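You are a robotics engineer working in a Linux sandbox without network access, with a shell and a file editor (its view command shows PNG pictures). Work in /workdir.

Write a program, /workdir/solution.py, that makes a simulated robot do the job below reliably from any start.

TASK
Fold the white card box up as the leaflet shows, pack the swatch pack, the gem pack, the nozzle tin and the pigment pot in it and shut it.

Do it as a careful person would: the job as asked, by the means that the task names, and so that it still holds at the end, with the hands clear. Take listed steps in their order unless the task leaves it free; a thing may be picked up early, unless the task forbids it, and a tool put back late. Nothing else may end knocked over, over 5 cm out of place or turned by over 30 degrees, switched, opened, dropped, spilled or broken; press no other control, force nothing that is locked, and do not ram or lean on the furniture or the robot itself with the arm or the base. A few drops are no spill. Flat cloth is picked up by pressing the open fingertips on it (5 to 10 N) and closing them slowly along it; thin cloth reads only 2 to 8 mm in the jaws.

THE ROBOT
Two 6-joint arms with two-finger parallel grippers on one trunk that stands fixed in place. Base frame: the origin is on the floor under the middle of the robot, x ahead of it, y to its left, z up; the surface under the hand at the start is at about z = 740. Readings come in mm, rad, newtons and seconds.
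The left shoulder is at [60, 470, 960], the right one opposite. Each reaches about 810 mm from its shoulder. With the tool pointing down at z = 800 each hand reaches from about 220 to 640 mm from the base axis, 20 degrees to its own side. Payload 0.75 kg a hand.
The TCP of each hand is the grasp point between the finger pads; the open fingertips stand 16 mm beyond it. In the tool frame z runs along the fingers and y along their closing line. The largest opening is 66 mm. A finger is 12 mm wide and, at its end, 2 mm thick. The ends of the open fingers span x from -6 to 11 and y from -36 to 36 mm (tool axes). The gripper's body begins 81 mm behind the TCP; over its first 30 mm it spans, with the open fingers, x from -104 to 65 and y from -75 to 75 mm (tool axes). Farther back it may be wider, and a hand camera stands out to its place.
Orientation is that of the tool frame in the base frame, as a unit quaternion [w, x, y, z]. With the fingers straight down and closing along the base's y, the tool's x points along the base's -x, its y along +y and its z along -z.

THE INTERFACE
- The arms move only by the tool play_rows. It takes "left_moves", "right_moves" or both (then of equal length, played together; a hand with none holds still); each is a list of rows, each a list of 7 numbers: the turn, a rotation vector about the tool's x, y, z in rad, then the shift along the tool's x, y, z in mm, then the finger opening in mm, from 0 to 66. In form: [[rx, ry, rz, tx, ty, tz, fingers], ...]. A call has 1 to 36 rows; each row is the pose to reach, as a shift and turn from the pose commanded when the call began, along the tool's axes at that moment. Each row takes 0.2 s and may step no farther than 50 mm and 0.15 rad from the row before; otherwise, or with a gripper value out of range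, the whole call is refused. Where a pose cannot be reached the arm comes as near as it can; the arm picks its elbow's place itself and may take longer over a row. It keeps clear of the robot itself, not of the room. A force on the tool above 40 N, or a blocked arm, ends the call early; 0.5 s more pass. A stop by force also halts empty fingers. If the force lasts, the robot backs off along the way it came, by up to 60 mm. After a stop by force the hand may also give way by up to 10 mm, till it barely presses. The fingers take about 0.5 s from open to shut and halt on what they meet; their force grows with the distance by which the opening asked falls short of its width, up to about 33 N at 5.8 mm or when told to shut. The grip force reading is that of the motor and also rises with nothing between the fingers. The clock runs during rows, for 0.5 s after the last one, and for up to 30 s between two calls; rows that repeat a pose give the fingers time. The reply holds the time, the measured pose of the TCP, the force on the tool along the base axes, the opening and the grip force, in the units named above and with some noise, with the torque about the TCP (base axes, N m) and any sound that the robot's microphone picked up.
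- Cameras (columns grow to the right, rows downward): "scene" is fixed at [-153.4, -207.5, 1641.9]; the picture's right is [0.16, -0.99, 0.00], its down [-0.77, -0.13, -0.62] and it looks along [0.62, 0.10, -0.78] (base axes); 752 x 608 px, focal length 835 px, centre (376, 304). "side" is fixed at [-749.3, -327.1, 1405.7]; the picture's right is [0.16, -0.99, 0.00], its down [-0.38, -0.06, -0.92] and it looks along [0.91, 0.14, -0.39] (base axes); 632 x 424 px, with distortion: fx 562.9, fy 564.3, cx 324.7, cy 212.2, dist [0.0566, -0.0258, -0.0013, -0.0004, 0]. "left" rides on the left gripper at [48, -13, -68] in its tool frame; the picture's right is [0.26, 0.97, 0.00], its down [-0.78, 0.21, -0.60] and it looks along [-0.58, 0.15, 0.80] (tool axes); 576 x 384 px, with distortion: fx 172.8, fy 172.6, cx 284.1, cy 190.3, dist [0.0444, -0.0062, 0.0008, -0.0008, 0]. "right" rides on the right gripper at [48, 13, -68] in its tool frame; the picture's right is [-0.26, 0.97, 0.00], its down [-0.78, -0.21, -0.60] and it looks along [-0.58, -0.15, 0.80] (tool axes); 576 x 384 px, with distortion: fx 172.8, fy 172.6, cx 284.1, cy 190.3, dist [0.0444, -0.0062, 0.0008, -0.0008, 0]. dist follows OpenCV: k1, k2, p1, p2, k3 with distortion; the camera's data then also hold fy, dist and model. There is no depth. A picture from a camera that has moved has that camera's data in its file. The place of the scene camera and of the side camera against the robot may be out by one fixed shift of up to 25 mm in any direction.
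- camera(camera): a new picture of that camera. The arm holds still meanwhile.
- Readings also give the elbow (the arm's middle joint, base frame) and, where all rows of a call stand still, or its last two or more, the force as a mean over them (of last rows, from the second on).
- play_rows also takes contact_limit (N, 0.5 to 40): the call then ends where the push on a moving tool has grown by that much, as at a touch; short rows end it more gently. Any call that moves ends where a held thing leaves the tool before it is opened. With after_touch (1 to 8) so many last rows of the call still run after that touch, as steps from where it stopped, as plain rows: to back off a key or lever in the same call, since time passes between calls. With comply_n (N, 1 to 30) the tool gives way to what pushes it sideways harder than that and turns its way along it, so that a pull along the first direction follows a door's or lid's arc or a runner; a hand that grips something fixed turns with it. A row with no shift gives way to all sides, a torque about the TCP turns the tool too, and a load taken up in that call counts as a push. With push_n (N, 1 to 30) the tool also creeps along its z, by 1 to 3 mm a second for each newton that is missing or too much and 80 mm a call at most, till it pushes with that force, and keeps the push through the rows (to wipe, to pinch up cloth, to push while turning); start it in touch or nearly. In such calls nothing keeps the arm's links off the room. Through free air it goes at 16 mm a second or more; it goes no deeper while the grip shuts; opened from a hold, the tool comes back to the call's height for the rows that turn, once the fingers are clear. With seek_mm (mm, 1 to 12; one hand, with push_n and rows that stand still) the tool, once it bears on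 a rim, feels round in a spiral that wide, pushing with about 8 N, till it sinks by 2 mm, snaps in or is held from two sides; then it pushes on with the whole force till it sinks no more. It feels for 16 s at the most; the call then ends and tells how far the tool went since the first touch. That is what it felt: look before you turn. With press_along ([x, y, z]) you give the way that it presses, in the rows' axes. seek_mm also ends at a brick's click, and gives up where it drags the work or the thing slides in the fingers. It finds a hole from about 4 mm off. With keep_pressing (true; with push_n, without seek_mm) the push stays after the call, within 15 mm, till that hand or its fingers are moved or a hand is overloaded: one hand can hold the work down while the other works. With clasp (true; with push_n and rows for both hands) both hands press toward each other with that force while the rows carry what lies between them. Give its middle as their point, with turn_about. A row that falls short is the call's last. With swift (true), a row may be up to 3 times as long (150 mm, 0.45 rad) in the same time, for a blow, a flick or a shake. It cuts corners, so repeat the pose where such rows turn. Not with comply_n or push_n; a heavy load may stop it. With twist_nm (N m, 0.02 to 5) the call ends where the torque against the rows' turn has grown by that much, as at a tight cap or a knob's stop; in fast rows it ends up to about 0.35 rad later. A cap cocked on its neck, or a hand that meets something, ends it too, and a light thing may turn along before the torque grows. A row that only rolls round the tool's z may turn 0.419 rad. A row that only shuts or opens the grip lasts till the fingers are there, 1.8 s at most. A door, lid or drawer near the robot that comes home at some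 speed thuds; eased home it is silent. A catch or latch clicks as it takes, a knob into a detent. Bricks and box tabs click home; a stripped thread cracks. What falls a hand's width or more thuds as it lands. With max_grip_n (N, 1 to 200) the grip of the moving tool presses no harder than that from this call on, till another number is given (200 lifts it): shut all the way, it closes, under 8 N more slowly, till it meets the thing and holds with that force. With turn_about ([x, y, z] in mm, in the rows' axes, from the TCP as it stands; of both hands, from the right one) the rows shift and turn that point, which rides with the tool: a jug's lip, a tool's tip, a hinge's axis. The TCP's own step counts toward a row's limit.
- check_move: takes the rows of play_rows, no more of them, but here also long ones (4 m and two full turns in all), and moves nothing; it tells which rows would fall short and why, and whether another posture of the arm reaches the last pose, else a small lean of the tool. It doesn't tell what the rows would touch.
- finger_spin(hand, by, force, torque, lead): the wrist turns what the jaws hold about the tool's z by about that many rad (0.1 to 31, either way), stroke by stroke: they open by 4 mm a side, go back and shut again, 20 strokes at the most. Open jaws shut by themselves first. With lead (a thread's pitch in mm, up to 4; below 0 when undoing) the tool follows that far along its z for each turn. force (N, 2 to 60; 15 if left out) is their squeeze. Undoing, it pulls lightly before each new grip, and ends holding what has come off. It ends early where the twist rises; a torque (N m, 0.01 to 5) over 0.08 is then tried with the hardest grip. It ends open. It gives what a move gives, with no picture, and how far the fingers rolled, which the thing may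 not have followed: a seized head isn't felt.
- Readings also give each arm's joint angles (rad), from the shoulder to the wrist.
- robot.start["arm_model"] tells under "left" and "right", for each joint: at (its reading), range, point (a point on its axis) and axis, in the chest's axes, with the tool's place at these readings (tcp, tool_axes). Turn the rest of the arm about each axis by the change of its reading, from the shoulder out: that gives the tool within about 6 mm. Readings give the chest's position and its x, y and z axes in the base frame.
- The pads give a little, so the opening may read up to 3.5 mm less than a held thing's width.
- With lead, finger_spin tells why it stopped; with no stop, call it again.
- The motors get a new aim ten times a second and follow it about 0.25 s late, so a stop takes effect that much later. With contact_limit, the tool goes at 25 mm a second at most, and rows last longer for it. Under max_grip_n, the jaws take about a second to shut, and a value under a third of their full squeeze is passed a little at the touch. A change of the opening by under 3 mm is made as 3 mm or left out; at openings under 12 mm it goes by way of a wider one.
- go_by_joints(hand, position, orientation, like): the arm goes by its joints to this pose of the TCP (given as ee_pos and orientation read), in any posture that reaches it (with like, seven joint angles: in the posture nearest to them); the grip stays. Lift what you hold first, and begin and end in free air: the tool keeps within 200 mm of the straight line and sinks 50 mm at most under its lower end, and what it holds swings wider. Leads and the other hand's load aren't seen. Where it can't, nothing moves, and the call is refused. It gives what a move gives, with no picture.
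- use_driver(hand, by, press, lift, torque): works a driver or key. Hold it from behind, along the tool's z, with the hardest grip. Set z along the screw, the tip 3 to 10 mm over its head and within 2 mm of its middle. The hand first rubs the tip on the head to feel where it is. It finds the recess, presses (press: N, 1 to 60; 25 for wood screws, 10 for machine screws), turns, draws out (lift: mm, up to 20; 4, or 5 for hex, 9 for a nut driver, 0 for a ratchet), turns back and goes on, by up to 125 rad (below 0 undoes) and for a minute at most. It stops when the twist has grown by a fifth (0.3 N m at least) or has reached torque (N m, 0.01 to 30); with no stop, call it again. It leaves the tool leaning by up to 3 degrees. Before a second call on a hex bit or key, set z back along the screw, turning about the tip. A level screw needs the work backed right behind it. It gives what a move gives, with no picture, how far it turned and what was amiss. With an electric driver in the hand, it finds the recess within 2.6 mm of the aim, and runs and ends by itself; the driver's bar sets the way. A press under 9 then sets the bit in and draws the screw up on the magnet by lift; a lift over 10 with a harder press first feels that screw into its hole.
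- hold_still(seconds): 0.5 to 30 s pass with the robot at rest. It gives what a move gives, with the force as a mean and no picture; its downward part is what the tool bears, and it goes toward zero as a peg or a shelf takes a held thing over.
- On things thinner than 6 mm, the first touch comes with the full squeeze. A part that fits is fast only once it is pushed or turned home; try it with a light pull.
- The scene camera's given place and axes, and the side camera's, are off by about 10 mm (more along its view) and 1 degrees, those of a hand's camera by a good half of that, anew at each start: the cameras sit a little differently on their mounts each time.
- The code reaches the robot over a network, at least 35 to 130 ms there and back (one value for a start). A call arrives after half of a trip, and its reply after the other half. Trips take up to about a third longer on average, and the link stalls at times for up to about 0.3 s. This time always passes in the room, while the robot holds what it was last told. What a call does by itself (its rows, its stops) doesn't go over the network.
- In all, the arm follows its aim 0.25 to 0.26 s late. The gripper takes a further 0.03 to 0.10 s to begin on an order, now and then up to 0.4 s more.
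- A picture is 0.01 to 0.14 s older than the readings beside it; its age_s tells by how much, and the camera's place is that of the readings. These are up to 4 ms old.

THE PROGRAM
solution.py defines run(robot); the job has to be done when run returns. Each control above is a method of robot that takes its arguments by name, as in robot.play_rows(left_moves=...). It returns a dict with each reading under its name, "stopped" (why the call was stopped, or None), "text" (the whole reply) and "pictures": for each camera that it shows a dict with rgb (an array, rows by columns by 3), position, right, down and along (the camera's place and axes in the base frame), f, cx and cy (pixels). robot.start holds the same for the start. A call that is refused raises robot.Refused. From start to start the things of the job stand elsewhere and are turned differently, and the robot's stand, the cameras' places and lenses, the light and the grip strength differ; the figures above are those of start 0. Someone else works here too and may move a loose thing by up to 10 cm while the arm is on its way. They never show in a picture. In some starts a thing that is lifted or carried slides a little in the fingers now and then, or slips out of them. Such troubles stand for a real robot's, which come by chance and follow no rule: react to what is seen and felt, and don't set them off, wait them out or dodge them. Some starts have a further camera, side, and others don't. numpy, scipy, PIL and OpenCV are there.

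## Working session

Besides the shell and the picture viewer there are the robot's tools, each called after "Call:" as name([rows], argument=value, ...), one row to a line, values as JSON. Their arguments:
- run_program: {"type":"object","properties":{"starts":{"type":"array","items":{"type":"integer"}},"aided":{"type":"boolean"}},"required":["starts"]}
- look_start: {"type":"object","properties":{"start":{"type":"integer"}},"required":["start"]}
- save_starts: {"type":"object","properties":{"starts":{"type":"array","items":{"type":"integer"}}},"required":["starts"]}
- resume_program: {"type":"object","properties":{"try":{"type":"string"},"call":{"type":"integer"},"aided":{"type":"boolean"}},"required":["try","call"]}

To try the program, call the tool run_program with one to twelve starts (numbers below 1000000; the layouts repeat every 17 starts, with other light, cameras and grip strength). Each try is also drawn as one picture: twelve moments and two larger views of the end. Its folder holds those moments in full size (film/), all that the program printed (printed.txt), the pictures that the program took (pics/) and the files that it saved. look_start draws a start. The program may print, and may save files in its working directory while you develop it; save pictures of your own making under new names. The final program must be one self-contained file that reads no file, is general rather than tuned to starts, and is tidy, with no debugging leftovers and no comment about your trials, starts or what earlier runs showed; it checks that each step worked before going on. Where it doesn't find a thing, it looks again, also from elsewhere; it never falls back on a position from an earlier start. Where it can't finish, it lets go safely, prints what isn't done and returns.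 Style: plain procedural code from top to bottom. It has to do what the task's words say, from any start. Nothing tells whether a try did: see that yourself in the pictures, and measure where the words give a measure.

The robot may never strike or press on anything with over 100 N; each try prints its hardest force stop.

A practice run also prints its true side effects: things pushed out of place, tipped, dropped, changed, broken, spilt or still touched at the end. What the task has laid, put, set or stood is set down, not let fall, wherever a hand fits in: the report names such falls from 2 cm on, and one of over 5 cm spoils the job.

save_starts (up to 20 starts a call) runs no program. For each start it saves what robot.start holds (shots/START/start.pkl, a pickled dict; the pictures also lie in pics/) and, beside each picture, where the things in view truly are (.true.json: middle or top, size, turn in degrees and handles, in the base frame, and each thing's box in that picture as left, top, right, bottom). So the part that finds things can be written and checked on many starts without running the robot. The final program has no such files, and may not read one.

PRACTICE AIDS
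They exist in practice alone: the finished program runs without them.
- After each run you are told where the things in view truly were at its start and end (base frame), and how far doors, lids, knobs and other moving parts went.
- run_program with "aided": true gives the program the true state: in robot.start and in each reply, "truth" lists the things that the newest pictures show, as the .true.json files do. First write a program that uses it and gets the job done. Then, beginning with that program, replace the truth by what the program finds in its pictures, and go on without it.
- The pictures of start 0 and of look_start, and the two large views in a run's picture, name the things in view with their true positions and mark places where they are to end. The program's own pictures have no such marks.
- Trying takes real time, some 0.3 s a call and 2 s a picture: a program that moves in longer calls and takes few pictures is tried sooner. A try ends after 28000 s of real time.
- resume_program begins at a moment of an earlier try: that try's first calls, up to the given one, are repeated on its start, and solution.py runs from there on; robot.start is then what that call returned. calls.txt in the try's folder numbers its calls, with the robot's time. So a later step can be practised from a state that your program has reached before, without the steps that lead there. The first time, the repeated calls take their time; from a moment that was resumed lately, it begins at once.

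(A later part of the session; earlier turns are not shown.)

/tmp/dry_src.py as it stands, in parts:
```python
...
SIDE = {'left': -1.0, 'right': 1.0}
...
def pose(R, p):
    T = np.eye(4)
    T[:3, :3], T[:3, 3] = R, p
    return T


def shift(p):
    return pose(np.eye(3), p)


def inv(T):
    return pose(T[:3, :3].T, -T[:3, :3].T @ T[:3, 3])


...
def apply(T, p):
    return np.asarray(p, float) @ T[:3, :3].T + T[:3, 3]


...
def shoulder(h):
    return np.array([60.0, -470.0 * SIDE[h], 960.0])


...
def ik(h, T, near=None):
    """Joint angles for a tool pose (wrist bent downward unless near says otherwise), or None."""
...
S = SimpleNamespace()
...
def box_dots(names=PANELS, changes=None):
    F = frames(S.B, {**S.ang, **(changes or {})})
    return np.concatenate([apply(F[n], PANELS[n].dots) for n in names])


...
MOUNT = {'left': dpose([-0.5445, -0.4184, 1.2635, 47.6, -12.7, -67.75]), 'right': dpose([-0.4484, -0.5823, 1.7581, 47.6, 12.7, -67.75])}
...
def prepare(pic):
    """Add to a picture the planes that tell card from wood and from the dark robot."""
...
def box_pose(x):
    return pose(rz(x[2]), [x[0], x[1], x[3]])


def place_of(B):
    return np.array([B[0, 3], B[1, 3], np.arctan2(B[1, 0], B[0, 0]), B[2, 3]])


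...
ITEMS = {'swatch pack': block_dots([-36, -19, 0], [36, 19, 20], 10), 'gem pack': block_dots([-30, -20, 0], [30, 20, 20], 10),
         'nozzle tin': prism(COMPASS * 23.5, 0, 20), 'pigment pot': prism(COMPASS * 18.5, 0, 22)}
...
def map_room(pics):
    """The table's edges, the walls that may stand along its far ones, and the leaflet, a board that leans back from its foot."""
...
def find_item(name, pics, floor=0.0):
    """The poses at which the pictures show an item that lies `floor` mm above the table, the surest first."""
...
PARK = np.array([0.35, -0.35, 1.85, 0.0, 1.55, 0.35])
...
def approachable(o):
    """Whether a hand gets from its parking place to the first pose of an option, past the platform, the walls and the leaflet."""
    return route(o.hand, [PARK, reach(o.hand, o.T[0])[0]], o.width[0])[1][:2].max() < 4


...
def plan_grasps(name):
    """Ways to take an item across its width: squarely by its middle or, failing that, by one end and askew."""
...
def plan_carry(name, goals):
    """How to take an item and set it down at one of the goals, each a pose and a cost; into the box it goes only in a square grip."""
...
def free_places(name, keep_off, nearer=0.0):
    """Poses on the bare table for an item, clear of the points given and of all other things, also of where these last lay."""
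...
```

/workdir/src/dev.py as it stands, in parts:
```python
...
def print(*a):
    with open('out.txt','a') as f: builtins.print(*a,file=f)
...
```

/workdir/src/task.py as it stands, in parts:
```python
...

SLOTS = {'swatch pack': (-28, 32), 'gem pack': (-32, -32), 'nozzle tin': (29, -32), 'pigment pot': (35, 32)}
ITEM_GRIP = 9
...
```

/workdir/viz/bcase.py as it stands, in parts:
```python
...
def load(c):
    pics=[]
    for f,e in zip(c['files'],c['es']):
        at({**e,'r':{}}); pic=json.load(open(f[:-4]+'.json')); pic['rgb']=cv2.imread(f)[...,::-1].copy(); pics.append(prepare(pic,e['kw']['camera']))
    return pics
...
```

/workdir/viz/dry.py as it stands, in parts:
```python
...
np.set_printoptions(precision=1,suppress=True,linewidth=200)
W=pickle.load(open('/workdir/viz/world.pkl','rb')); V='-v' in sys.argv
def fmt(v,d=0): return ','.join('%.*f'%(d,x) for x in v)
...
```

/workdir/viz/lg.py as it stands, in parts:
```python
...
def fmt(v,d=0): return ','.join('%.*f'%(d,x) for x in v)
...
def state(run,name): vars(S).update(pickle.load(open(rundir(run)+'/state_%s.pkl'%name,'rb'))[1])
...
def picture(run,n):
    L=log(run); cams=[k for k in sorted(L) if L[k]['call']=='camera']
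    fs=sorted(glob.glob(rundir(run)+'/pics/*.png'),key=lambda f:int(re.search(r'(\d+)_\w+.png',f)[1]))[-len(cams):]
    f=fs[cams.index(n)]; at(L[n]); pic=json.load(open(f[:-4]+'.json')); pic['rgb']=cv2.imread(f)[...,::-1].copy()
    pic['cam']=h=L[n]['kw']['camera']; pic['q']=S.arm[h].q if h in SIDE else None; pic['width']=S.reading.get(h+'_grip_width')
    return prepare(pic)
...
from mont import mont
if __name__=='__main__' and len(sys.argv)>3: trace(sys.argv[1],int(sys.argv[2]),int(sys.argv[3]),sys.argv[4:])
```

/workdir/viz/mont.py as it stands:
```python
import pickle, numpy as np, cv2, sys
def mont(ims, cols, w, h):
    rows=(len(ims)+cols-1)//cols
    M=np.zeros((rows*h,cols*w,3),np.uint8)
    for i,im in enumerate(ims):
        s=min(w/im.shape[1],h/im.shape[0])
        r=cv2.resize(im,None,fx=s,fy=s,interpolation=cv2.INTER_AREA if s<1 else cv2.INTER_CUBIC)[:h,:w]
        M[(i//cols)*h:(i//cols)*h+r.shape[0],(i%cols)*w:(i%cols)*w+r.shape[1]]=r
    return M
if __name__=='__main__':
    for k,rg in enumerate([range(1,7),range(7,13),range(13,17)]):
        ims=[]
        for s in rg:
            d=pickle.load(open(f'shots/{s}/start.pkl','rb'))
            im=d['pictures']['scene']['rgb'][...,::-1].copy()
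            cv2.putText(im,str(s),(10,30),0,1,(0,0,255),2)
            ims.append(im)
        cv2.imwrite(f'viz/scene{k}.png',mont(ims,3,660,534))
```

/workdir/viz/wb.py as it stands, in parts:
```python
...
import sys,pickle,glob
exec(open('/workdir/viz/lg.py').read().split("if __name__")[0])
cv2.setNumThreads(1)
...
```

```bash
cd /workdir && sed -n 1,110p src/vis.py | grep -n "def \|'q'\|mount" ; grep -n "def camera_pose" -A12 src/*.py; grep -n "def take" -A14 src/*.py; grep -n "def fk" -A16 src/kin.py; grep -n "def ik" -A25 src/kin.py; ls runs/105_start174/pics | head -4; ls runs/105_start174/pics/*.png | wc -l; cat $(ls runs/105_start174/pics/*.json | tail -1)
```

```text
10:def project(pic, C, X):
22:def take(h):
27:def prepare(pic):
36:def balance(h, pics):
48:def camera_pose(pic):
50:    return fk(h, pic['q'] + S.arm[h].off) @ S.arm[h].mount
53:def pixels(plane, x):
57:def profiles(plane, x, n, reach):
61:def best_step(step, allowed, reach):
71:def solve(miss, x, x0, sd, scale, rounds=3):
83:def finger_points(width):
93:def fit_mount(h, pics):
src/vis.py:48:def camera_pose(pic):
src/vis.py-49-    h = pic['cam']
src/vis.py-50-    return fk(h, pic['q'] + S.arm[h].off) @ S.arm[h].mount
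src/vis.py-51-
src/vis.py-52-
src/vis.py-53-def pixels(plane, x):
src/vis.py-54-    return map_coordinates(plane, [x[..., 1] - 0.5, x[..., 0] - 0.5], order=1, cval=np.nan)
src/vis.py-55-
src/vis.py-56-
src/vis.py-57-def profiles(plane, x, n, reach):
src/vis.py-58-    return pixels(plane, x[:, None] + np.arange(-reach - 4, reach + 4.01, 0.5)[:, None] * n[:, None])
src/vis.py-59-
src/vis.py-60-
src/vis.py:22:def take(h):
src/vis.py-23-    """A picture from a hand's camera, with that arm's state."""
src/vis.py-24-    return prepare(dict(S.robot.camera(camera=h)['pictures'][h], cam=h, q=S.arm[h].q, width=S.reading[h + '_grip_width']))
src/vis.py-25-
src/vis.py-26-
src/vis.py-27-def prepare(pic):
src/vis.py-28-    """Add to a picture the planes that tell card from wood and from the dark robot."""
src/vis.py-29-    a = cv2.GaussianBlur(pic['rgb'].astype(np.float32), (0, 0), 0.6) * S.arm[pic['cam']].gain
src/vis.py-30-    dark = cv2.morphologyEx((a.max(2) < 90).astype(np.uint8), cv2.MORPH_OPEN, np.ones((7, 7)))
src/vis.py-31-    pic.update(white=a[..., 2] - 0.6 * a[..., 0], open=1.0 - cv2.dilate(dark, np.ones((7, 7))), colour=a,
src/vis.py-32-               warm=(a[..., 0] - a[..., 2]) / (a.sum(2) + 15), light=a.max(2))
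src/vis.py-33-    return pic
src/vis.py-34-
src/vis.py-35-
src/vis.py-36-def balance(h, pics):
98:def fk(h, q):
99-    _, _, R, _, wrist = links(h, q)
100-    return pose(R, wrist + HAND * R[:, 2])
101-
102-
103-def ik(h, T, near=None):
104-    """Joint angles for a tool pose (wrist bent downward unless near says otherwise), or None."""
105-    s = SIDE[h]
106-    w = T[:3, 3] - HAND * T[:3, 2] - shoulder(h)
107-    c = (w @ w - UPPER ** 2 - FORE ** 2) / (2 * UPPER * FORE)
108-    if abs(c) > 1:
109-        return None
110-    e = np.arccos(c)
111-    a = np.arctan2(np.hypot(w[0], w[1]), w[2]) - np.arctan2(FORE * np.sin(e), UPPER + FORE * c)
112-    q = np.array([s * np.arctan2(w[1], w[0]), a - BEND, e + BEND])
113-    M = (rz(s * q[0]) @ ry(q[1] + q[2])).T @ T[:3, :3]
114-    both = [np.r_[q, s * np.arctan2(k * M[1, 2], k * M[0, 2]), k * np.arccos(np.clip(M[2, 2], -1, 1)),
103:def ik(h, T, near=None):
104-    """Joint angles for a tool pose (wrist bent downward unless near says otherwise), or None."""
105-    s = SIDE[h]
106-    w = T[:3, 3] - HAND * T[:3, 2] - shoulder(h)
107-    c = (w @ w - UPPER ** 2 - FORE ** 2) / (2 * UPPER * FORE)
108-    if abs(c) > 1:
109-        return None
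110-    e = np.arccos(c)
111-    a = np.arctan2(np.hypot(w[0], w[1]), w[2]) - np.arctan2(FORE * np.sin(e), UPPER + FORE * c)
112-    q = np.array([s * np.arctan2(w[1], w[0]), a - BEND, e + BEND])
113-    M = (rz(s * q[0]) @ ry(q[1] + q[2])).T @ T[:3, :3]
114-    both = [np.r_[q, s * np.arctan2(k * M[1, 2], k * M[0, 2]), k * np.arccos(np.clip(M[2, 2], -1, 1)),
115-                  s * np.arctan2(k * M[2, 1], -k * M[2, 0])] for k in (1, -1)]
116-    return both[0] if near is None else min(both, key=lambda t: np.abs(t - near).sum())
117-
118-
119-def jac(h, q):
120-    """Shift (rows 0-2) and turn (rows 3-5) of the tool for each joint."""
121-    s = SIDE[h]
122-    A, F, R, elbow, wrist = links(h, q)
123-    axes = np.array([s * UP, A[:, 1], A[:, 1], s * F[:, 2], (F @ rz(s * q[3]))[:, 1], s * R[:, 2]])
124-    at = np.array([shoulder(h), shoulder(h), elbow, wrist, wrist, wrist])
125-    return np.r_[np.cross(axes, wrist + HAND * R[:, 2] - at).T, axes.T]
126-
127-
128-def gravity(h, q):
000_left.json
000_left.png
000_right.json
000_right.png
110
{"position": [437.1, -93.9, 1053.9], "right": [-0.4874, -0.8731, -0.0135], "down": [-0.7124, 0.3887, 0.5843], "along": [-0.5049, 0.2944, -0.8115], "f": 172.8, "cx": 284.1, "cy": 190.3, "fy": 172.6, "dist": [0.0444, -0.0062, 0.0008, -0.0008, 0], "model": "radial", "age_s": 0.019}
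```

```bash
cd /workdir && cat > /tmp/g174.py <<'EOF'
import sys
exec(open('/workdir/viz/lg.py').read().replace("__name__=='__main__'","False"))
state('106_start174','fail')
fs=sorted(glob.glob('/workdir/runs/105_start174/pics/*.png'),key=lambda f:int(re.search(r'(\d+)_\w+.png',f)[1]))
cur=None
for f in fs:
    h=re.search(r'_(\w+?).png',f.split('/')[-1])[1]
    if h not in SIDE or '/000_' in f: continue
    pic=json.load(open(f[:-4]+'.json')); pic['rgb']=cv2.imread(f)[...,::-1].copy()
    C=pose(np.array([pic['right'],pic['down'],pic['along']]).T,pic['position'])
    q=ik(h,C@inv(MOUNT[h])); pic.update(cam=h,q=q,width=66); prepare(pic)
    r=find_item('gem pack',[pic])
    if r: print(f.split('/')[-1],' | '.join('%s'%fmt((place_of(T)[:3]*[1,1,57.3]+[0,0,360])%[1e4,1e4,180]) for T in r),'dist %.0f'%np.linalg.norm(C[:3,3]-r[0][:3,3]))
EOF
python3 /tmp/g174.py
```

```text
007_left.png 697,156,36 | 697,156,36 dist 592
009_left.png 696,156,36 | 696,156,35 dist 512
017_right.png 695,155,34 | 694,155,34 dist 614
033_right.png 689,159,38 | 690,159,38 dist 686
062_left.png 690,156,33 | 690,156,34 dist 409
150_left.png 691,155,32 | 692,155,32 dist 465
152_left.png 692,156,35 | 692,156,34 dist 404
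202_right.png 697,158,37 | 696,157,36 dist 601
221_right.png 695,157,35 | 695,157,35 dist 583
246_right.png 692,153,33 | 693,154,33 dist 381
274_right.png 692,155,35 | 693,156,35 dist 424
279_right.png 689,156,42 | 689,156,42 dist 394
314_right.png 693,158,36 | 692,157,36 dist 455
333_right.png 696,158,35 | 696,158,35 dist 546
380_right.png 694,159,35 | 694,158,34 dist 584
382_right.png 696,157,34 | 696,157,35 dist 529
429_right.png 693,157,35 | 695,158,35 dist 593
469_right.png 695,157,37 | 695,157,35 dist 604
621_right.png 689,152,36 | 689,152,37 dist 510
654_right.png 689,153,37 | 689,153,37 dist 525
667_right.png 691,156,47 dist 631
727_left.png 692,158,38 | 692,157,38 dist 376
748_right.png 695,157,35 | 695,157,35 dist 461
```

```bash
cd /workdir && cat > /tmp/g174.py <<'EOF'
import sys
exec(open('/workdir/viz/lg.py').read().replace("__name__=='__main__'","False"))
state('091_start123','6'); ang,fast=dict(S.ang),set(S.fast)
state('106_start174','fail'); S.ang,S.fast=ang,fast
z=S.B[2,3]; S.B=box_pose([406,-32,np.radians(85),z])
fs=sorted(glob.glob('/workdir/runs/105_start174/pics/*.png'),key=lambda f:int(re.search(r'(\d+)_\w+.png',f)[1]))
for f in fs[-16:]:
    h=re.search(r'_(\w+?).png',f.split('/')[-1])[1]
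    pic=json.load(open(f[:-4]+'.json')); pic['rgb']=cv2.imread(f)[...,::-1].copy()
    C=pose(np.array([pic['right'],pic['down'],pic['along']]).T,pic['position'])
    q=ik(h,C@inv(MOUNT[h])); pic.update(cam=h,q=q,width=66); prepare(pic)
    s=' ; '.join(n[:3]+' '+' | '.join(fmt(T[:2,3]) for T in find_item(n,[pic])) for n in ITEMS)
    S.items={'gem pack':box_pose([695,157,np.radians(35),z]),'nozzle tin':box_pose([570,230,0,z]),'pigment pot':box_pose([645,302,0,z])}
    for a in S.arm.values(): a.aim=a.q=PARK.copy(); a.grip=66
    S.arm[h].aim=S.arm[h].q=q
    try: o=plan_carry('gem pack',free_places('gem pack',box_dots(),100)); r='ok'
    except Trouble as t: r='FAIL'
    print(f.split('/')[-1],fmt(C[:3,3]),r,s)
EOF
python3 /tmp/g174.py
```

```text
669_right.png 336,-303,895 ok swa  ; gem  ; noz  ; pig 
697_right.png 318,-215,1091 ok swa  ; gem  ; noz  ; pig 
699_right.png 381,-112,1040 ok swa  ; gem  ; noz  ; pig 
702_left.png 428,-42,907 ok swa  ; gem  ; noz 568,226 | 570,229 ; pig 
722_right.png 359,-86,1046 ok swa 314,-701 | 315,-697 ; gem  ; noz 571,229 | 570,226 ; pig 
724_right.png 215,-45,1062 ok swa  ; gem  ; noz  ; pig 
727_left.png 419,-7,940 ok swa  ; gem 692,158 | 692,157 ; noz  ; pig 646,303
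737_right.png 303,-653,914 ok swa 303,-707 | 304,-707 ; gem  ; noz  ; pig 
748_right.png 347,-97,902 ok swa  ; gem 695,157 | 695,157 ; noz  ; pig 
758_right.png 438,-94,1054 ok swa 370,-58 ; gem  ; noz 571,227 | 572,229 ; pig 
763_right.png 438,-94,1052 ok swa 370,-58 ; gem  ; noz 571,227 | 572,229 ; pig 
766_right.png 438,-94,1055 ok swa 370,-58 ; gem  ; noz 571,227 | 572,229 ; pig 
769_right.png 436,-94,1052 ok swa 369,-58 ; gem  ; noz 571,227 | 572,228 ; pig 
772_right.png 438,-95,1053 ok swa 369,-58 ; gem  ; noz 571,227 | 572,229 ; pig 
775_right.png 436,-93,1052 ok swa 369,-58 ; gem  ; noz 571,227 | 572,229 ; pig 
778_right.png 437,-94,1054 ok swa 370,-58 ; gem  ; noz 571,226 | 572,228 ; pig 
```

```bash
cd /workdir && cat > /tmp/g174.py <<'EOF'
import sys
exec(open('/workdir/viz/lg.py').read().replace("__name__=='__main__'","False"))
state('106_start174','fail')
fs=sorted(glob.glob('/workdir/runs/105_start174/pics/*.png'),key=lambda f:int(re.search(r'(\d+)_\w+.png',f)[1]))
last={}
for f in fs:
    h=re.search(r'_(\w+?).png',f.split('/')[-1])[1]
    if h not in SIDE or '/000_' in f: continue
    pic=json.load(open(f[:-4]+'.json')); pic['rgb']=cv2.imread(f)[...,::-1].copy()
    C=pose(np.array([pic['right'],pic['down'],pic['along']]).T,pic['position'])
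    q=ik(h,C@inv(MOUNT[h])); pic.update(cam=h,q=q,width=66); prepare(pic)
    for n in ITEMS:
        for T in find_item(n,[pic]):
            if n not in last or np.linalg.norm(T[:2,3]-last[n])>12: print(f.split('/')[-1],n,fmt(T[:2,3])); last[n]=T[:2,3]
EOF
python3 /tmp/g174.py
```

```text
004_left.png nozzle tin 384,62
007_left.png swatch pack 545,-51
007_left.png gem pack 697,156
007_left.png pigment pot 539,90
128_right.png nozzle tin 569,227
158_left.png pigment pot 650,302
172_right.png swatch pack 309,-707
758_right.png swatch pack 370,-58
```

```bash
cd /workdir && cat > /tmp/g174.py <<'EOF'
import sys
exec(open('/workdir/viz/lg.py').read().replace("__name__=='__main__'","False"))
state('091_start123','6'); ang,fast=dict(S.ang),set(S.fast); print({k:round(v) for k,v in ang.items()})
state('106_start174','1')
fs=sorted(glob.glob('/workdir/runs/105_start174/pics/*.png'),key=lambda f:int(re.search(r'(\d+)_\w+.png',f)[1]))
pics=[]
for f in fs:
    h=re.search(r'_(\w+?).png',f.split('/')[-1])[1]
    if h not in SIDE or '/000_' in f: continue
    pic=json.load(open(f[:-4]+'.json')); pic['rgb']=cv2.imread(f)[...,::-1].copy()
    C=pose(np.array([pic['right'],pic['down'],pic['along']]).T,pic['position'])
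    q=ik(h,C@inv(MOUNT[h])); pic.update(cam=h,q=q,width=66); prepare(pic); pics.append(pic)
    if len(pics)==12: break
map_room(pics)
print(' table',S.table*[100,100,100,1]); print(' leaflet',S.leaflet.min(0),S.leaflet.max(0))
S.ang,S.fast=ang,fast
z=S.B[2,3]; S.B=box_pose([406,-32,np.radians(85),z])
for a in S.arm.values(): a.aim=a.q=PARK.copy(); a.grip=66
for gem in [(695,157,35),(695,157,215),(697,158,37),(693,158,38),(699,155,35),(695,157,40),(695,157,30),(699,153,38)]:
    S.items={'gem pack':box_pose([*gem[:2],np.radians(gem[2]),z]),'nozzle tin':box_pose([571,227,0,z]),'pigment pot':box_pose([646,303,0,z]),'swatch pack':box_pose([370,-58,1.5,z+3])}
    g=plan_grasps('gem pack')
    try: o=plan_carry('gem pack',free_places('gem pack',box_dots(),100)); r='ok'
    except Trouble as t: r='FAIL'
    print(gem,r,len(g),[(o.hand,o.tilt,o.square,fmt(o.margins),approachable(o)) for o in g[:3]])
EOF
python3 /tmp/g174.py
```

```text
{'base': 0, 'front wall': 90, 'wall top': 86, 'inner wall': 93, 'back wall': 22, 'lid': -1, 'lid flap': 67, 'right side': 89, 'right front ear': 89, 'right back ear': 91, 'right lid wing': 87, 'left side': 89, 'left front ear': 89, 'left back ear': 93, 'left lid wing': 90}
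 table [[  70.7   70.7    0.  -736.8]
 [ -70.7   70.7    0.   196.6]
 [ -70.7  -70.7    0.  -530.7]
 [  70.7  -70.7    0.  -903.7]]
 leaflet [ 348.2 -715.2  739.5] [ 797.2 -266.2 1007.8]
(695, 157, 35) ok 10 [('left', 35, False, '6,18,99,23', np.True_), ('left', 40, False, '13,11,99,17', np.True_), ('left', 35, False, '6,18,99,23', np.True_)]
(695, 157, 215) ok 10 [('left', 35, False, '6,18,99,23', np.True_), ('left', 40, False, '13,11,99,17', np.True_), ('left', 35, False, '6,18,99,23', np.True_)]
(697, 158, 37) ok 8 [('left', 40, False, '9,11,99,16', np.True_), ('left', 35, False, '2,18,97,21', np.True_), ('left', 40, False, '9,11,99,16', np.True_)]
(693, 158, 38) ok 10 [('left', 35, False, '5,18,99,17', np.True_), ('left', 40, False, '11,11,99,12', np.True_), ('left', 35, False, '5,18,99,17', np.True_)]
(699, 155, 35) ok 6 [('left', 40, False, '8,11,99,19', np.True_), ('left', 40, False, '8,11,99,19', np.True_), ('left', 45, False, '12,4,99,14', np.True_)]
(695, 157, 40) ok 6 [('left', 40, False, '5,11,99,13', np.True_), ('left', 40, False, '5,11,99,13', np.True_), ('left', 35, False, '2,5,99,15', np.True_)]
(695, 157, 30) ok 20 [('left', 45, False, '5,7,99,26', np.True_), ('left', 35, False, '12,18,98,23', np.True_), ('left', 45, False, '5,7,99,26', np.True_)]
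(699, 153, 38) ok 4 [('left', 40, False, '2,11,99,16', np.True_), ('left', 40, False, '2,11,99,16', np.True_), ('left', 45, False, '6,4,99,12', np.True_)]
```

```bash
cd /workdir && sed -i 's/^for gem in .*/for gem in [(691,156,47),(691,156,44),(689,153,37),(693,155,47),(689,156,42)]:/' /tmp/g174.py && python3 /tmp/g174.py
```

```text
{'base': 0, 'front wall': 90, 'wall top': 86, 'inner wall': 93, 'back wall': 22, 'lid': -1, 'lid flap': 67, 'right side': 89, 'right front ear': 89, 'right back ear': 91, 'right lid wing': 87, 'left side': 89, 'left front ear': 89, 'left back ear': 93, 'left lid wing': 90}
 table [[  70.7   70.7    0.  -736.8]
 [ -70.7   70.7    0.   196.6]
 [ -70.7  -70.7    0.  -530.7]
 [  70.7  -70.7    0.  -903.7]]
 leaflet [ 348.2 -715.2  739.5] [ 797.2 -266.2 1007.8]
(691, 156, 47) FAIL 0 []
(691, 156, 44) ok 4 [('left', 40, False, '1,11,99,13', np.True_), ('left', 40, False, '1,11,99,13', np.True_), ('left', 45, False, '4,4,99,10', np.True_)]
(689, 153, 37) ok 12 [('left', 35, False, '7,18,99,17', np.True_), ('left', 40, False, '13,11,99,13', np.True_), ('left', 30, False, '1,20,99,19', np.True_)]
(693, 155, 47) FAIL 0 []
(689, 156, 42) ok 10 [('left', 40, False, '7,11,99,14', np.True_), ('left', 35, False, '1,18,99,18', np.True_), ('left', 40, False, '7,11,99,14', np.True_)]
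```

```bash
cd /workdir; cat > /tmp/dist.py <<'EOF'
exec(open('/workdir/viz/lg.py').read().replace("__name__=='__main__'","False"))
W=pickle.load(open('/workdir/viz/world.pkl','rb'))
for L,w in (W.items() if isinstance(W,dict) else enumerate(W)):
    B=w['B']; x=place_of(B)
    s='L%d box %s leaf %s |'%(L,fmt(x[:3]*[1,1,57.3]),fmt(w['leaflet'][10][:2]))
    for n,T in w['items'].items():
        d=[np.linalg.norm((T[:3,3]-shoulder(h))[:2]) for h in SIDE]
        s+=' %s %s r%.0f (%s)'%(n[:3],fmt(T[:2,3]),min(d),fmt(apply(inv(B),T[:3,3])[:2]))
    print(s,'| tab',fmt(np.degrees(np.arctan2(w['table'][0,1],w['table'][0,0]))[None]),fmt(w['table'][:,3]),len(w['walls']))
EOF
python3 /tmp/dist.py; nproc
```

```text
L0 box 376,-154,40 leaf 513,-381 | swa 675,-155 r691 (228,-193) gem 556,192 r569 (360,149) noz 426,114 r511 (211,173) pig 614,122 r654 (360,58) | tab 47 -675,152,-376,-894 2
L1 box 295,-124,32 leaf 512,-293 | swa 549,33 r656 (299,-1) gem 694,204 r688 (512,67) noz 624,91 r680 (393,8) pig 484,101 r562 (280,91) | tab 43 -836,113,-497,-832 3
L2 box 333,-16,96 leaf 606,4 | swa 479,303 r451 (302,-179) gem 392,244 r402 (252,-86) noz 434,425 r377 (428,-147) pig 266,395 r219 (416,24) | tab 88 -650,170,-743,-856 3
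L3 box 378,-55,57 leaf 758,38 | swa 516,157 r553 (253,-0) gem 369,270 r368 (268,185) noz 338,360 r299 (326,260) pig 506,283 r484 (353,77) | tab 88 -609,237,-732,-1002 3
L4 box 304,-179,77 leaf 528,-446 | swa 544,-46 r643 (184,-204) gem 692,160 r704 (418,-302) noz 382,65 r517 (255,-21) pig 536,91 r608 (315,-165) | tab 44 -751,190,-374,-913 3
L5 box 487,-49,105 leaf 734,-83 | swa 616,344 r570 (346,-226) gem 427,211 r449 (267,-9) noz 299,229 r339 (317,110) pig 395,324 r365 (384,-8) | tab 0 -980,-590,236,-738 3
L6 box 344,-154,113 leaf 718,-73 | swa 240,208 r318 (374,-46) gem 465,202 r486 (280,-250) noz 315,293 r310 (423,-148) pig 350,156 r427 (283,-127) | tab 89 -602,197,-731,-908 3
L7 box 454,-114,113 leaf 710,-121 | swa 506,229 r507 (295,-182) gem 685,221 r673 (218,-344) noz 270,106 r420 (274,83) pig 320,378 r276 (505,-69) | tab 1 -935,-574,226,-751 3
L8 box 451,-26,92 leaf 718,-10 | swa 340,253 r354 (283,101) gem 545,210 r550 (233,-102) noz 527,305 r495 (328,-88) pig 620,288 r589 (308,-180) | tab 0 -972,-622,244,-773 3
L9 box 320,-30,121 leaf 662,-33 | swa 471,224 r479 (140,-260) gem 252,303 r254 (320,-113) noz 441,327 r407 (244,-288) pig 501,134 r554 (47,-240) | tab 0 -892,-606,204,-746 3
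L10 box 293,-180,21 leaf 407,-510 | swa 448,64 r562 (232,172) gem 567,3 r689 (321,73) noz 646,-244 r628 (307,-186) pig 484,-5 r629 (241,95) | tab 45 -618,180,-446,-904 3
L11 box 367,-51,120 leaf 606,54 | swa 354,200 r399 (224,-114) gem 484,227 r489 (182,-240) noz 512,113 r576 (70,-208) pig 242,354 r216 (413,-94) | tab 86 -646,175,-702,-899 3
L12 box 286,-304,28 leaf 473,-413 | swa 359,-69 r500 (175,173) gem 521,-199 r535 (257,-18) noz 477,36 r602 (328,211) pig 424,100 r519 (312,292) | tab 44 -622,114,-518,-839 3
L13 box 418,-43,91 leaf 814,-25 | swa 376,310 r354 (354,36) gem 572,283 r545 (323,-160) noz 460,364 r414 (406,-49) pig 583,115 r632 (155,-168) | tab 0 -980,-590,292,-786 3
L14 box 342,-120,79 leaf 488,-350 | swa 649,262 r625 (434,-228) gem 554,-161 r583 (0,-216) noz 471,156 r517 (296,-74) pig 513,97 r587 (246,-126) | tab 45 -788,163,-310,-853 2
L15 box 344,-46,69 leaf 630,-75 | swa 460,326 r425 (389,25) gem 286,392 r239 (388,211) noz 338,286 r333 (308,125) pig 245,239 r296 (231,195) | tab 89 -626,192,-669,-873 3
L16 box 436,-69,85 leaf 734,-83 | swa 414,391 r363 (456,62) gem 484,255 r475 (327,-20) noz 304,198 r365 (254,155) pig 379,287 r368 (350,88) | tab 0 -973,-590,228,-626 3
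2
```

```bash
cd /workdir && cat > /tmp/map.py <<'EOF'
exec(open('/workdir/viz/lg.py').read().replace("__name__=='__main__'","False"))
import os
if len(sys.argv)>1: exec(open(sys.argv[1]).read())
state('091_start123','6'); S.walls=S.walls[:0]; S.leaflet=S.leaflet+[0,-2000,0]; S.B=shift([0,-400,0])@S.B
z=S.B[2,3]; d=np.radians(-20)
for name in ('gem pack','swatch pack','nozzle tin'):
    print(name)
    for r in range(630,760,15):
        s=''
        for a in range(0,180,10) if 'pack' in name else [0]:
            S.items={name:box_pose([*(shoulder('left')[:2]+r*np.array([np.cos(d),np.sin(d)])),d+np.radians(a),z])}
            g=plan_grasps(name); s+=' ' if not g else 'S' if g[0].square else 'o'
        print(r,'|'+s+'|')
W=pickle.load(open('/workdir/viz/world.pkl','rb'))
for L,w in (W.items() if isinstance(W,dict) else enumerate(W)):
    for n,T in w['items'].items():
        v=min([(T[:3,3]-shoulder(h))[:2] for h in SIDE],key=np.linalg.norm)
        if np.linalg.norm(v)>600 and 'pack' in n: print(L,n,round(np.linalg.norm(v)),round(np.degrees(place_of(T)[2]-np.arctan2(v[1],v[0]))%180),end='; ')
EOF
time python3 /tmp/map.py; grep -n "^HAND\|^UPPER\|^FORE\|^TIP\|^Q_\|UPPER, " src/*.py
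```

```text
gem pack
630 |SSSSSSSoooooSSSSSS|
645 |SSSSSSoooooooSSSSS|
660 |SSSSSSoooooooSSSSS|
675 |SSSSSoooo ooooSSSS|
690 |SSSSoooo   ooooSSS|
705 |SSSooooo   oooooSS|
720 |ooooooo     oooooo|
735 |oooooo       ooooo|
750 |                  |
swatch pack
630 |SSSSSSSoooooSSSSSS|
645 |SSSSSSoooooooSSSSS|
660 |SSSSSSoooooooSSSSS|
675 |SSSSSoooo ooooSSSS|
690 |SSSSoooo   ooooSSS|
705 |SSSooooo   oooooSS|
720 |ooooooo     oooooo|
735 |oooooo       ooooo|
750 |                  |
nozzle tin
630 |S|
645 |S|
660 |S|
675 |S|
690 |S|
705 |S|
720 |o|
735 | |
750 | |
0 swatch pack 691 153; 1 swatch pack 656 141; 1 gem pack 688 159; 4 swatch pack 643 32; 4 gem pack 704 60; 7 gem pack 673 173; 10 gem pack 689 178; 14 swatch pack 625 51; src/kin.py:16:Q_LO = np.array([-3.054, -1.815, 0.035, -3.054, -1.832, -3.054])
src/kin.py:17:Q_HI = np.array([3.054, 1.221, 3.106, 3.054, 2.199, 3.054])
src/kin.py:18:UPPER, BEND, FORE, HAND = 305.75, 0.1974, 299.85, 199.7
src/kin.py:19:TIP = np.array([3.6, 0.0, 16.0])
src/task.py:190:HANDY = np.array([402.0, 5.0, np.radians(92)])
real	0m37.273s
user	0m37.061s
sys	0m0.142s
```

```bash
cd /workdir && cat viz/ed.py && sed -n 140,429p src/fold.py
```

```text
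def sub(f,a,b,n=1):
    f='/workdir/src/%s.py'%f; s=open(f).read(); assert s.count(a)>=1,(f,a); open(f,'w').write(s.replace(a,b,n))
def fun(f,name,new):
    import re
    f='/workdir/src/%s.py'%f; s=open(f).read(); m=re.search(r'^def %s\(.*?(?=^\S|\Z)'%name,s,re.S|re.M); assert m,name
    open(f,'w').write(s[:m.start()]+(new.strip('\n')+'\n'+'\n\n'*(m.end()<len(s)) if new else '')+s[m.end():])
    lift_off(OTHER[h])


def sweeps(F, rows, places, tilts=TILTS):
    """Ways to take a fingertip along rows of (x, z, slant, opening, finger: 1 outer, -1 inner) in the frame of a crease."""
    return [option(h, [F @ on_tip(stance(tilt, slant, flip), [x, w, z], finger * flip * wide / 2) for x, z, slant, wide, finger in rows],
                   [r[3] for r in rows], abs(tilt) / 60 + abs(w) / 150) for h, tilt, flip, w in product(SIDE, tilts, (1, -1), places)]


def on_inner_wall(angles, r, gap):
    """The spot `r` mm along the inner wall and `gap` mm off its outer face, as (x, z) in the frame of the front wall's crease."""
    return apply(inv(crease_frame('front wall')) @ frames(S.B, {**S.ang, **dict(zip(FRONT, angles))})['inner wall'], [r, 0, -CARD / 2 - gap])[[0, 2]]


def plan_front():
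    now = tuple(S.ang[n] for n in FRONT)
    shapes = [np.maximum(a, now) for a in [now] * 3 + [(7, 2, 16), (15, 5, 19), (26, 8, 22), (38, 9, 24), (55, 10, 27), (72, 11, 31), (90, 12, 35)]]
    edges = [on_inner_wall(a, 50.6, -CARD / 2) for a in shapes]
    rows = [(edges[0][0] + 10, z, 12, 66) for z in (70, 1.5)] + [(x - 4, max(z - 13, 1.5), 12, 66) for x, z in edges[2:7]]
    rows += [(*on_inner_wall(a, 36, 0), slant, wide) for a, slant, wide in zip(shapes[7:], (16, 21, 26), (52, 40, 32))]
    options = sweeps(crease_frame('front wall'), [r + (1,) for r in rows], (-10, 0, 10))
    return plan_held(FRONT, options, [dict(zip(FRONT, a)) for a in shapes], 'raise the front wall')


def raise_front():
    """Crease the inner wall, get a finger under its edge and push the front upright with it."""
    if S.ang['front wall'] + S.ang['inner wall'] < 10:
        S.ang.update(zip(FRONT, (0.0, 0.0, 0.0)))
        nip_up('inner wall', 1, 32)
        look()
        S.ang['inner wall'] = 12.0
    h, o = hold_for(*fitted(plan_front))
    move(h, o.T[1:], 4, o.width[1:])
    wait(3)
    move(h, [o.T[8], o.T[7], shift(35 * S.B[:3, 0]) @ o.T[7]], 10, 66)
    S.ang.update(zip(FRONT, (45, 1, 22)))
    lift_off(h, 50)
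    lift_off(OTHER[h])


def front_stands():
    """Whether the front is high enough for the jaws to come down behind the inner wall."""
    return on_inner_wall([S.ang[n] for n in FRONT], 41, 24)[1] > 48


def roll_rows():
    """The inner fingertip's way for the inner wall's bends in ROLL; the outer one keeps the front upright, and raises it if it is creased already."""
    now, top, inner = [S.ang[n] for n in FRONT]
    if top + inner > 70:
        spots = [apply(pitch(a), [38, 0, -3])[[0, 2]] + [-38, 54] for a in np.linspace(min(now, 50), 86, 4)]
        lead = [(x, z, 55, 66) for x, z in [spots[0] + [35, 55], spots[0] + [35, 0]] + spots]
    else:
        spots = [on_inner_wall((a, top, inner), 41, gap) for a, gap in ((now, 24), (now, 3), ((2 * now + 86) / 3, 0), ((now + 2 * 86) / 3, 0))]
        lead = [(x, z, slant, wide) for (x, z), slant, wide in zip([spots[0] + [0, 55]] + spots, (40, 40, 42, 50, 55), (56, 56, 58, 64, 66))]
    return lead + [row for a, row in ROLL.items() if a > min(top + inner - 10, 60)]


def plan_lock():
    """One hand's roll and pinch of the front, the other's hold on the base meanwhile, and its press on the wall's top."""
    F = crease_frame('front wall')
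    around = np.concatenate([raised_dots(without=FRONT + EARS[:2]), room_dots()])
    rolls = ranked(sweeps(F, [r + (-1,) for r in roll_rows()], (-35, -20, 20, 35), (-30, -20, -10, 10, 20, 30)), around)
    presses = []
    for w, way, tilt, roll in product((-62, -48, 48, 62), range(0, 360, 20), (10, 20, 30, 40), (0, 90, 180, 270)):
        R = rz(np.radians(way)) @ stance(tilt, 0, 1) @ rz(np.radians(roll))
        if abs(R[0, 0]) > 0.75 and (roll % 180 or R[0, 0] * R[2, 0] > 0):
            T = S.B @ on_tip(R, [72, w, 58.5])
            presses += [option(h, [T @ shift(-40 * UP), T], 0, tilt / 60) for h in SIDE]
    ends = [option(o.hand, o.T[-1:], 10, score=o.score, whole=o) for o in rolls]
    end, push = best_pair(ends, ranked(presses, room_dots()), 'lock the front wall', 3, (0, 1))
    holders = ranked(holds(BASE_SPOTS, (60, 26), F[:3, 3]), np.concatenate([raised_dots(dict(zip(FRONT, (85, 15, 80)))), room_dots()]))
    return end.whole, best_pair([end.whole], holders, 'roll the front wall')[1], push


def draw_back(push):
    """Take the fingertips off the top of the wall that the other hand holds; if they stick in its seam, rock them free."""
    g, near = push.hand, push.T[1] @ shift(-15 * UP)
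    outward = unit(np.cross(UP, apply(near, TIP) - apply(where(OTHER[g]), TIP))) @ near[:3, :3]
    rocks = [turn(v) for v in (0.45 * outward, -0.5 * UP, 0.5 * UP, [0, 0.35, 0], [0, -0.35, 0])] * 2
    lift_off(g, 8)
    move(g, push.T[0], 16)
    while np.linalg.norm(miss(g)) > 10:
        if not rocks:
            raise Stuck('a fingertip is caught in the front wall')
        R = rocks.pop(0)
        move(g, [near, near @ pose(R, TIP - R @ TIP)], 4)
        move(g, push.T[0], 8)


def lock_front():
    """Roll the inner wall down over the ears, pinch it to the front wall and press on the wall's top till the tabs click."""
    roll, holder, push = fitted(plan_lock)
    h, g = roll.hand, push.hand
    park(h)
    press(holder, 21)
    travel(h, roll.T[0], roll.width[0])
    move(h, roll.T[1], 15)
    settle(h)
    for part, force, below in ((slice(2, -6), 0, 75), (slice(-6, -4), 6, 59), (slice(-4, -2), 10, 56.5), (slice(-2, None), 10, 54)):
        S.arm[h].push = -force * UP
        move(h, roll.T[part], 4, roll.width[part])
        if apply(inv(S.B) @ where(h), TIP)[2] > below:
            raise Trouble('the inner wall does not go down past the ears')
    set_grip(h, 0)
    wait(3)
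    lean(h, -min(17, 31 - 0.65 * miss(h)[2]) * UP)
    for _ in range(30):
        wait(2)
        if S.reading[h + '_grip_width'] < 12:
            break
    else:
        raise Trouble('the inner wall does not fold flat')
    push.T = shift(max(apply(inv(S.B) @ where(h), TIP)[0] - 73, 0) * S.B[:3, 0]) @ push.T
    lean(h, -7 * UP)
    S.ang.update(zip(FRONT, (90, 58, 121)))
    lift_off(g)
    travel(g, push.T[0], 0)
    arrive(push)
    for force, aside in ((25, 0), (29, 0), (30, -2), (30, 2)):
        if S.clicks < 2:
            set_grip(h, 0)
            if aside:
                lift_off(g, 8)
            move(g, shift(aside * S.B[:3, 0] - UP) @ push.T[1], 2.5)
            lean(g, -force * UP)
        for eased in ((7.2, 200), (11, 200), (0, 7)):
            if S.clicks < 2:
                set_grip(h, *eased)
                wait(2)
    set_grip(h, 0)
    draw_back(push)
    park(g)
    lean(h, 0 * UP)
    set_grip(h, 30)
    lift_off(h)
    if S.clicks < 2:
        S.ang.update(zip(FRONT, (55, 33, 68)))
        raise Trouble('the tabs did not click')


def press_wall():
    """Press the top of the locked front wall level, with the fingertips' edge across it."""
    poses = [(S.B @ pose(R, [70, v, 56.5] - R @ TIP), abs(slant) / 60 + abs(v) / 150) for v, slant, flip in product((0, -40, 40), TILTS, (1, -1))
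             for R in [rz(np.pi / 2) @ stance(0, slant, flip)]]
    options = [option(h, [shift(60 * UP) @ T, T], 0, cost) for h in SIDE for T, cost in poses]
    o = best(options, np.concatenate([raised_dots(without=FRONT + EARS[:2]), room_dots()]), 'press the front wall down')
    park(OTHER[o.hand])
    press(o, 29)
    wait(3)
    lift_off(o.hand)


def lid_shape(total):
    back = min(0.62 * total, 90)
    return {'back wall': back, 'lid': total - back}


def plan_raise():
    totals, options = [0, 0, 12, 25, 40, 55, 67, 78], []
    shapes = [lid_shape(t) for t in totals]
    for h, (wing, s), along, flip in product(SIDE, zip(WINGS, (1, -1)), (-15, 0), (1, -1)):
        spots = [apply(frames(S.B, {**S.ang, **a})[wing], [24, s * along, 0]) for a in shapes]
        turns = [S.B[:3, :3] @ ry(np.radians(max(0.3 * t, t - 48))) @ rz(s * np.pi / 2) @ stance(0, -3, flip) for t in totals]
        poses = [pose(R, p - R @ TIP) for R, p in zip(turns, spots)]
        options.append(option(h, [shift(60 * UP) @ poses[0]] + poses[1:], [30, 30] + [3] * 6))
    return plan_held(('base',) + WINGS, options, shapes, 'raise the lid')


def raise_lid():
    """Take the lid by a wing and lift it, so that it stays well off the table."""
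    h, o = hold_for(*fitted(lambda: (plan_shut(22, 0), plan_raise()))[1])
    move(h, o.T[1], 3)
    set_grip(h, 0)
    move(h, o.T[2:], 8)
    wait(3)
    move(h, o.T[[6, 5, 4]], 10)
    set_grip(h, 30)
    move(h, o.T[4] @ shift(-60 * UP), 12)
    S.ang.update({'back wall': 22, 'lid': 0.1})
    lift_off(OTHER[h])


def astride(slope, bend, on_lid, on_flap):
    """Place, tilt and opening that put one fingertip on the lid and the other on its flap (box frame), so far from their corner."""
    F = frames(np.eye(4), {**S.ang, 'back wall': 90, 'lid': 90 - slope, 'lid flap': bend})
    a, b = apply(F['lid'], [PANELS['lid'].length - on_lid, 0, -1.5]), apply(F['lid flap'], [on_flap, 0, -1.5])
    tilt, width = max(np.arctan2(a[2] - b[2], b[0] - a[0]), 0.22), np.linalg.norm(b - a)
    return b - width / 2 * ry(tilt)[:, 0], np.degrees(tilt), width


def plan_push(back, lid):
    """Ways to push the lid over from these angles, and then to back the box; a lid that is creased already is pushed by its hinge."""
    if lid > 36:
        path = [({'back wall': a}, 10, gap) for a, gap in zip([back] * 3 + list(np.linspace(back, 90, 6)), (45, 45, 20, 6, 0, 0, 0, 0, 0))]
    else:
        path = [(lid_shape(total) if total > back + lid else {'back wall': back}, r, gap) for total, r, gap in
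                ((0, 170, 34), (0, 170, 34), (0, 125, 34), (55, 120, 6), (75, 110, 0), (95, 75, 0), (115, 55, 0), (130, 55, 0), (143, 55, 0))]
    spots = [apply(frames(S.B, {**S.ang, **shape})['lid'], [r, 0, -1.5 - gap]) for shape, r, gap in path]
    spots = [spots[0] + 100 * UP] + spots[1:] + list(apply(S.B, [(-80, 0, 95), (-98, 0, 68), (-92, 0, 43), (-81.6, 0, 43)]))
    shapes, options = [shape for shape, _, _ in path + path[-1:] * 4], []
    for h, tilt, flip in product(SIDE, (45, 55), (1, -1)):
        turns = [S.B[:3, :3] @ ry(-np.radians(tilt if k < 5 else 55)) @ rz(np.pi / 2) @ stance(0, 0, flip) for k in range(len(spots))]
        options.append(option(h, [pose(R, p - R @ TIP) for R, p in zip(turns, spots)], [0] * 10 + [25, 50, 50]))
    return ranked(options, [np.concatenate([raised_dots(a, without=('lid', 'lid flap', 'back wall')), room_dots()]) for a in shapes],
                  [raised_dots(a) for a in shapes])


def plan_shut(back, lid):
    """One hand's push on the lid, the other's hold on the front wall meanwhile, and its tuck of the flap (the last pose lets the flap go)."""
    def on_lid(slope, tilt, width):
        rear = apply(frames(np.eye(4), {**S.ang, 'back wall': 90, 'lid': 90 - slope})['lid'], [125, 0, -1.5])
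        return rear + width / 2 * ry(np.radians(tilt))[:, 0], tilt, width
    holders, tucks, rest = [], [], np.clip(S.ang['lid flap'], 55, 85)
    for h, way, flip in product(SIDE, (-20, 0, 20), (1, -1)):
        T = S.B @ on_tip(rz(np.radians(way)) @ stance(0, 40, flip), OVER_WALL)
        holders.append(option(h, [shift(50 * UP) @ T, T], 0, abs(way) / 40))
    push, hold = best_pair(plan_push(back, lid), ranked(holders, room_dots()), 'shut the lid')
    rows = [astride(*r) for r in ((44, rest, 18, 32), (32, rest, 18, 32), (31, 90, 18, 32), (28, 108, 18, 31), (19, 108, 18, 30), (13.5, 106, 18, 26))]
    rows += [on_lid(*r) for r in ((13, 30, 36), (12, 16, 48), (6, 10, 48), (0, 10, 48), (32, 6, 66))]
    for flip, tilt in product((1, -1), (-15, 0, 15)):
        poses = [S.B @ pose(stance(tilt, t, flip), p - stance(tilt, t, flip) @ TIP) for p, t, _ in rows]
        tucks.append(option(hold.hand, [poses[0] @ shift(-40 * UP)] + poses, [r[2] for r in rows[:1] + rows], abs(tilt) / 20))
    return push, hold, best_pair(ranked(tucks, room_dots()), [option(push.hand, push.T[8:9], 0, score=0)], 'tuck the flap')[0]


def tuck_flap(tuck):
    """Bend the flap in and lower the lid; jaws that stay too wide are on the flap's edge, and take it anew."""
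    g, h, ahead = tuck.hand, OTHER[tuck.hand], S.B[:3, 0]
    for _ in range(3):
        for k, force in enumerate((3, 5, 5, 5, 2, 0, 0, 0), 3):
            S.arm[h].push, S.arm[g].push = force * ahead, -force * ahead
            play({h: [S.arm[h].aim]})
            move(g, tuck.T[k], 3, tuck.width[k])
            if k < 7 and S.reading[g + '_grip_width'] > tuck.width[k] + 6:
                break
        else:
            return
        S.arm[h].push, S.arm[g].push = np.zeros(3), np.zeros(3)
        play({h: [S.arm[h].aim]})
        set_grip(g, 60)
        move(g, tuck.T[-1], 4, tuck.width[-1])
        move(g, tuck.T[2], 3, tuck.width[2])
    raise Trouble('the flap does not go in')


def shut_lid():
    """One hand pushes the lid over and then backs the box; the other holds the front wall, then tucks the flap in and presses the lid home."""
    push, hold, tuck = fitted(lambda: plan_shut(S.ang['back wall'], S.ang['lid']))
    h, g, ahead = push.hand, hold.hand, S.B[:3, 0]
    park(h)
    press(hold, 29)
    wait(2)
    lean(g, -23 * UP)
    travel(h, push.T[0], 0)
    move(h, push.T[1:6], 10)
    move(h, push.T[6:9], 6)
    lean(h, -5 * UP * (S.ang['lid'] > 36))
    S.ang.update({'back wall': 55, 'lid': 30})
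    S.arm[g].push = np.zeros(3)
    move(g, [shift(12 * UP) @ hold.T[1], shift(51 * ahead + 29 * UP) @ hold.T[1], shift(45 * ahead) @ tuck.T[0], tuck.T[0]], 14, [0, 0, 50, tuck.width[0]])
    settle(g)
    move(g, tuck.T[1:3], 4, tuck.width[1:3])
    S.arm[h].push = np.zeros(3)
    move(h, push.T[9:12], 10, push.width[9:12])
    move(h, push.T[12], 3)
    tuck_flap(tuck)
    wait(4)
    S.ang.update(SHUT)
    move(h, push.T[[11, 10]], 10)
    lift_off(g, 90)
    lift_off(h)


def press_lid():
    """Press the tucked lid down by its front edge, feeling its height, till it lies flush with the walls."""
    spots = [(48, v, PANELS['back wall'].length + CARD) for v in (0, -20, 20)]
    o = fitted(lambda: best(holds(spots, [0]), room_dots(), 'press the lid down'))
    h, flush = o.hand, o.T[1][2, 3]
    park(OTHER[h])
    travel(h, o.T[0], 0)
    arrive(o, 35)
    for _ in range(10):
        over = where(h)[2, 3] - flush
        if over > 0 and aimed(h)[2, 3] > flush - 22:
            move(h, shift(-min(over + 1.5, 14) * UP) @ aimed(h), 2.5)
    wait(3)
    if where(h)[2, 3] > flush + 3:
        raise Trouble('the lid does not go all the way down')
    S.ang.update(SHUT)
    lift_off(h, 90)
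```

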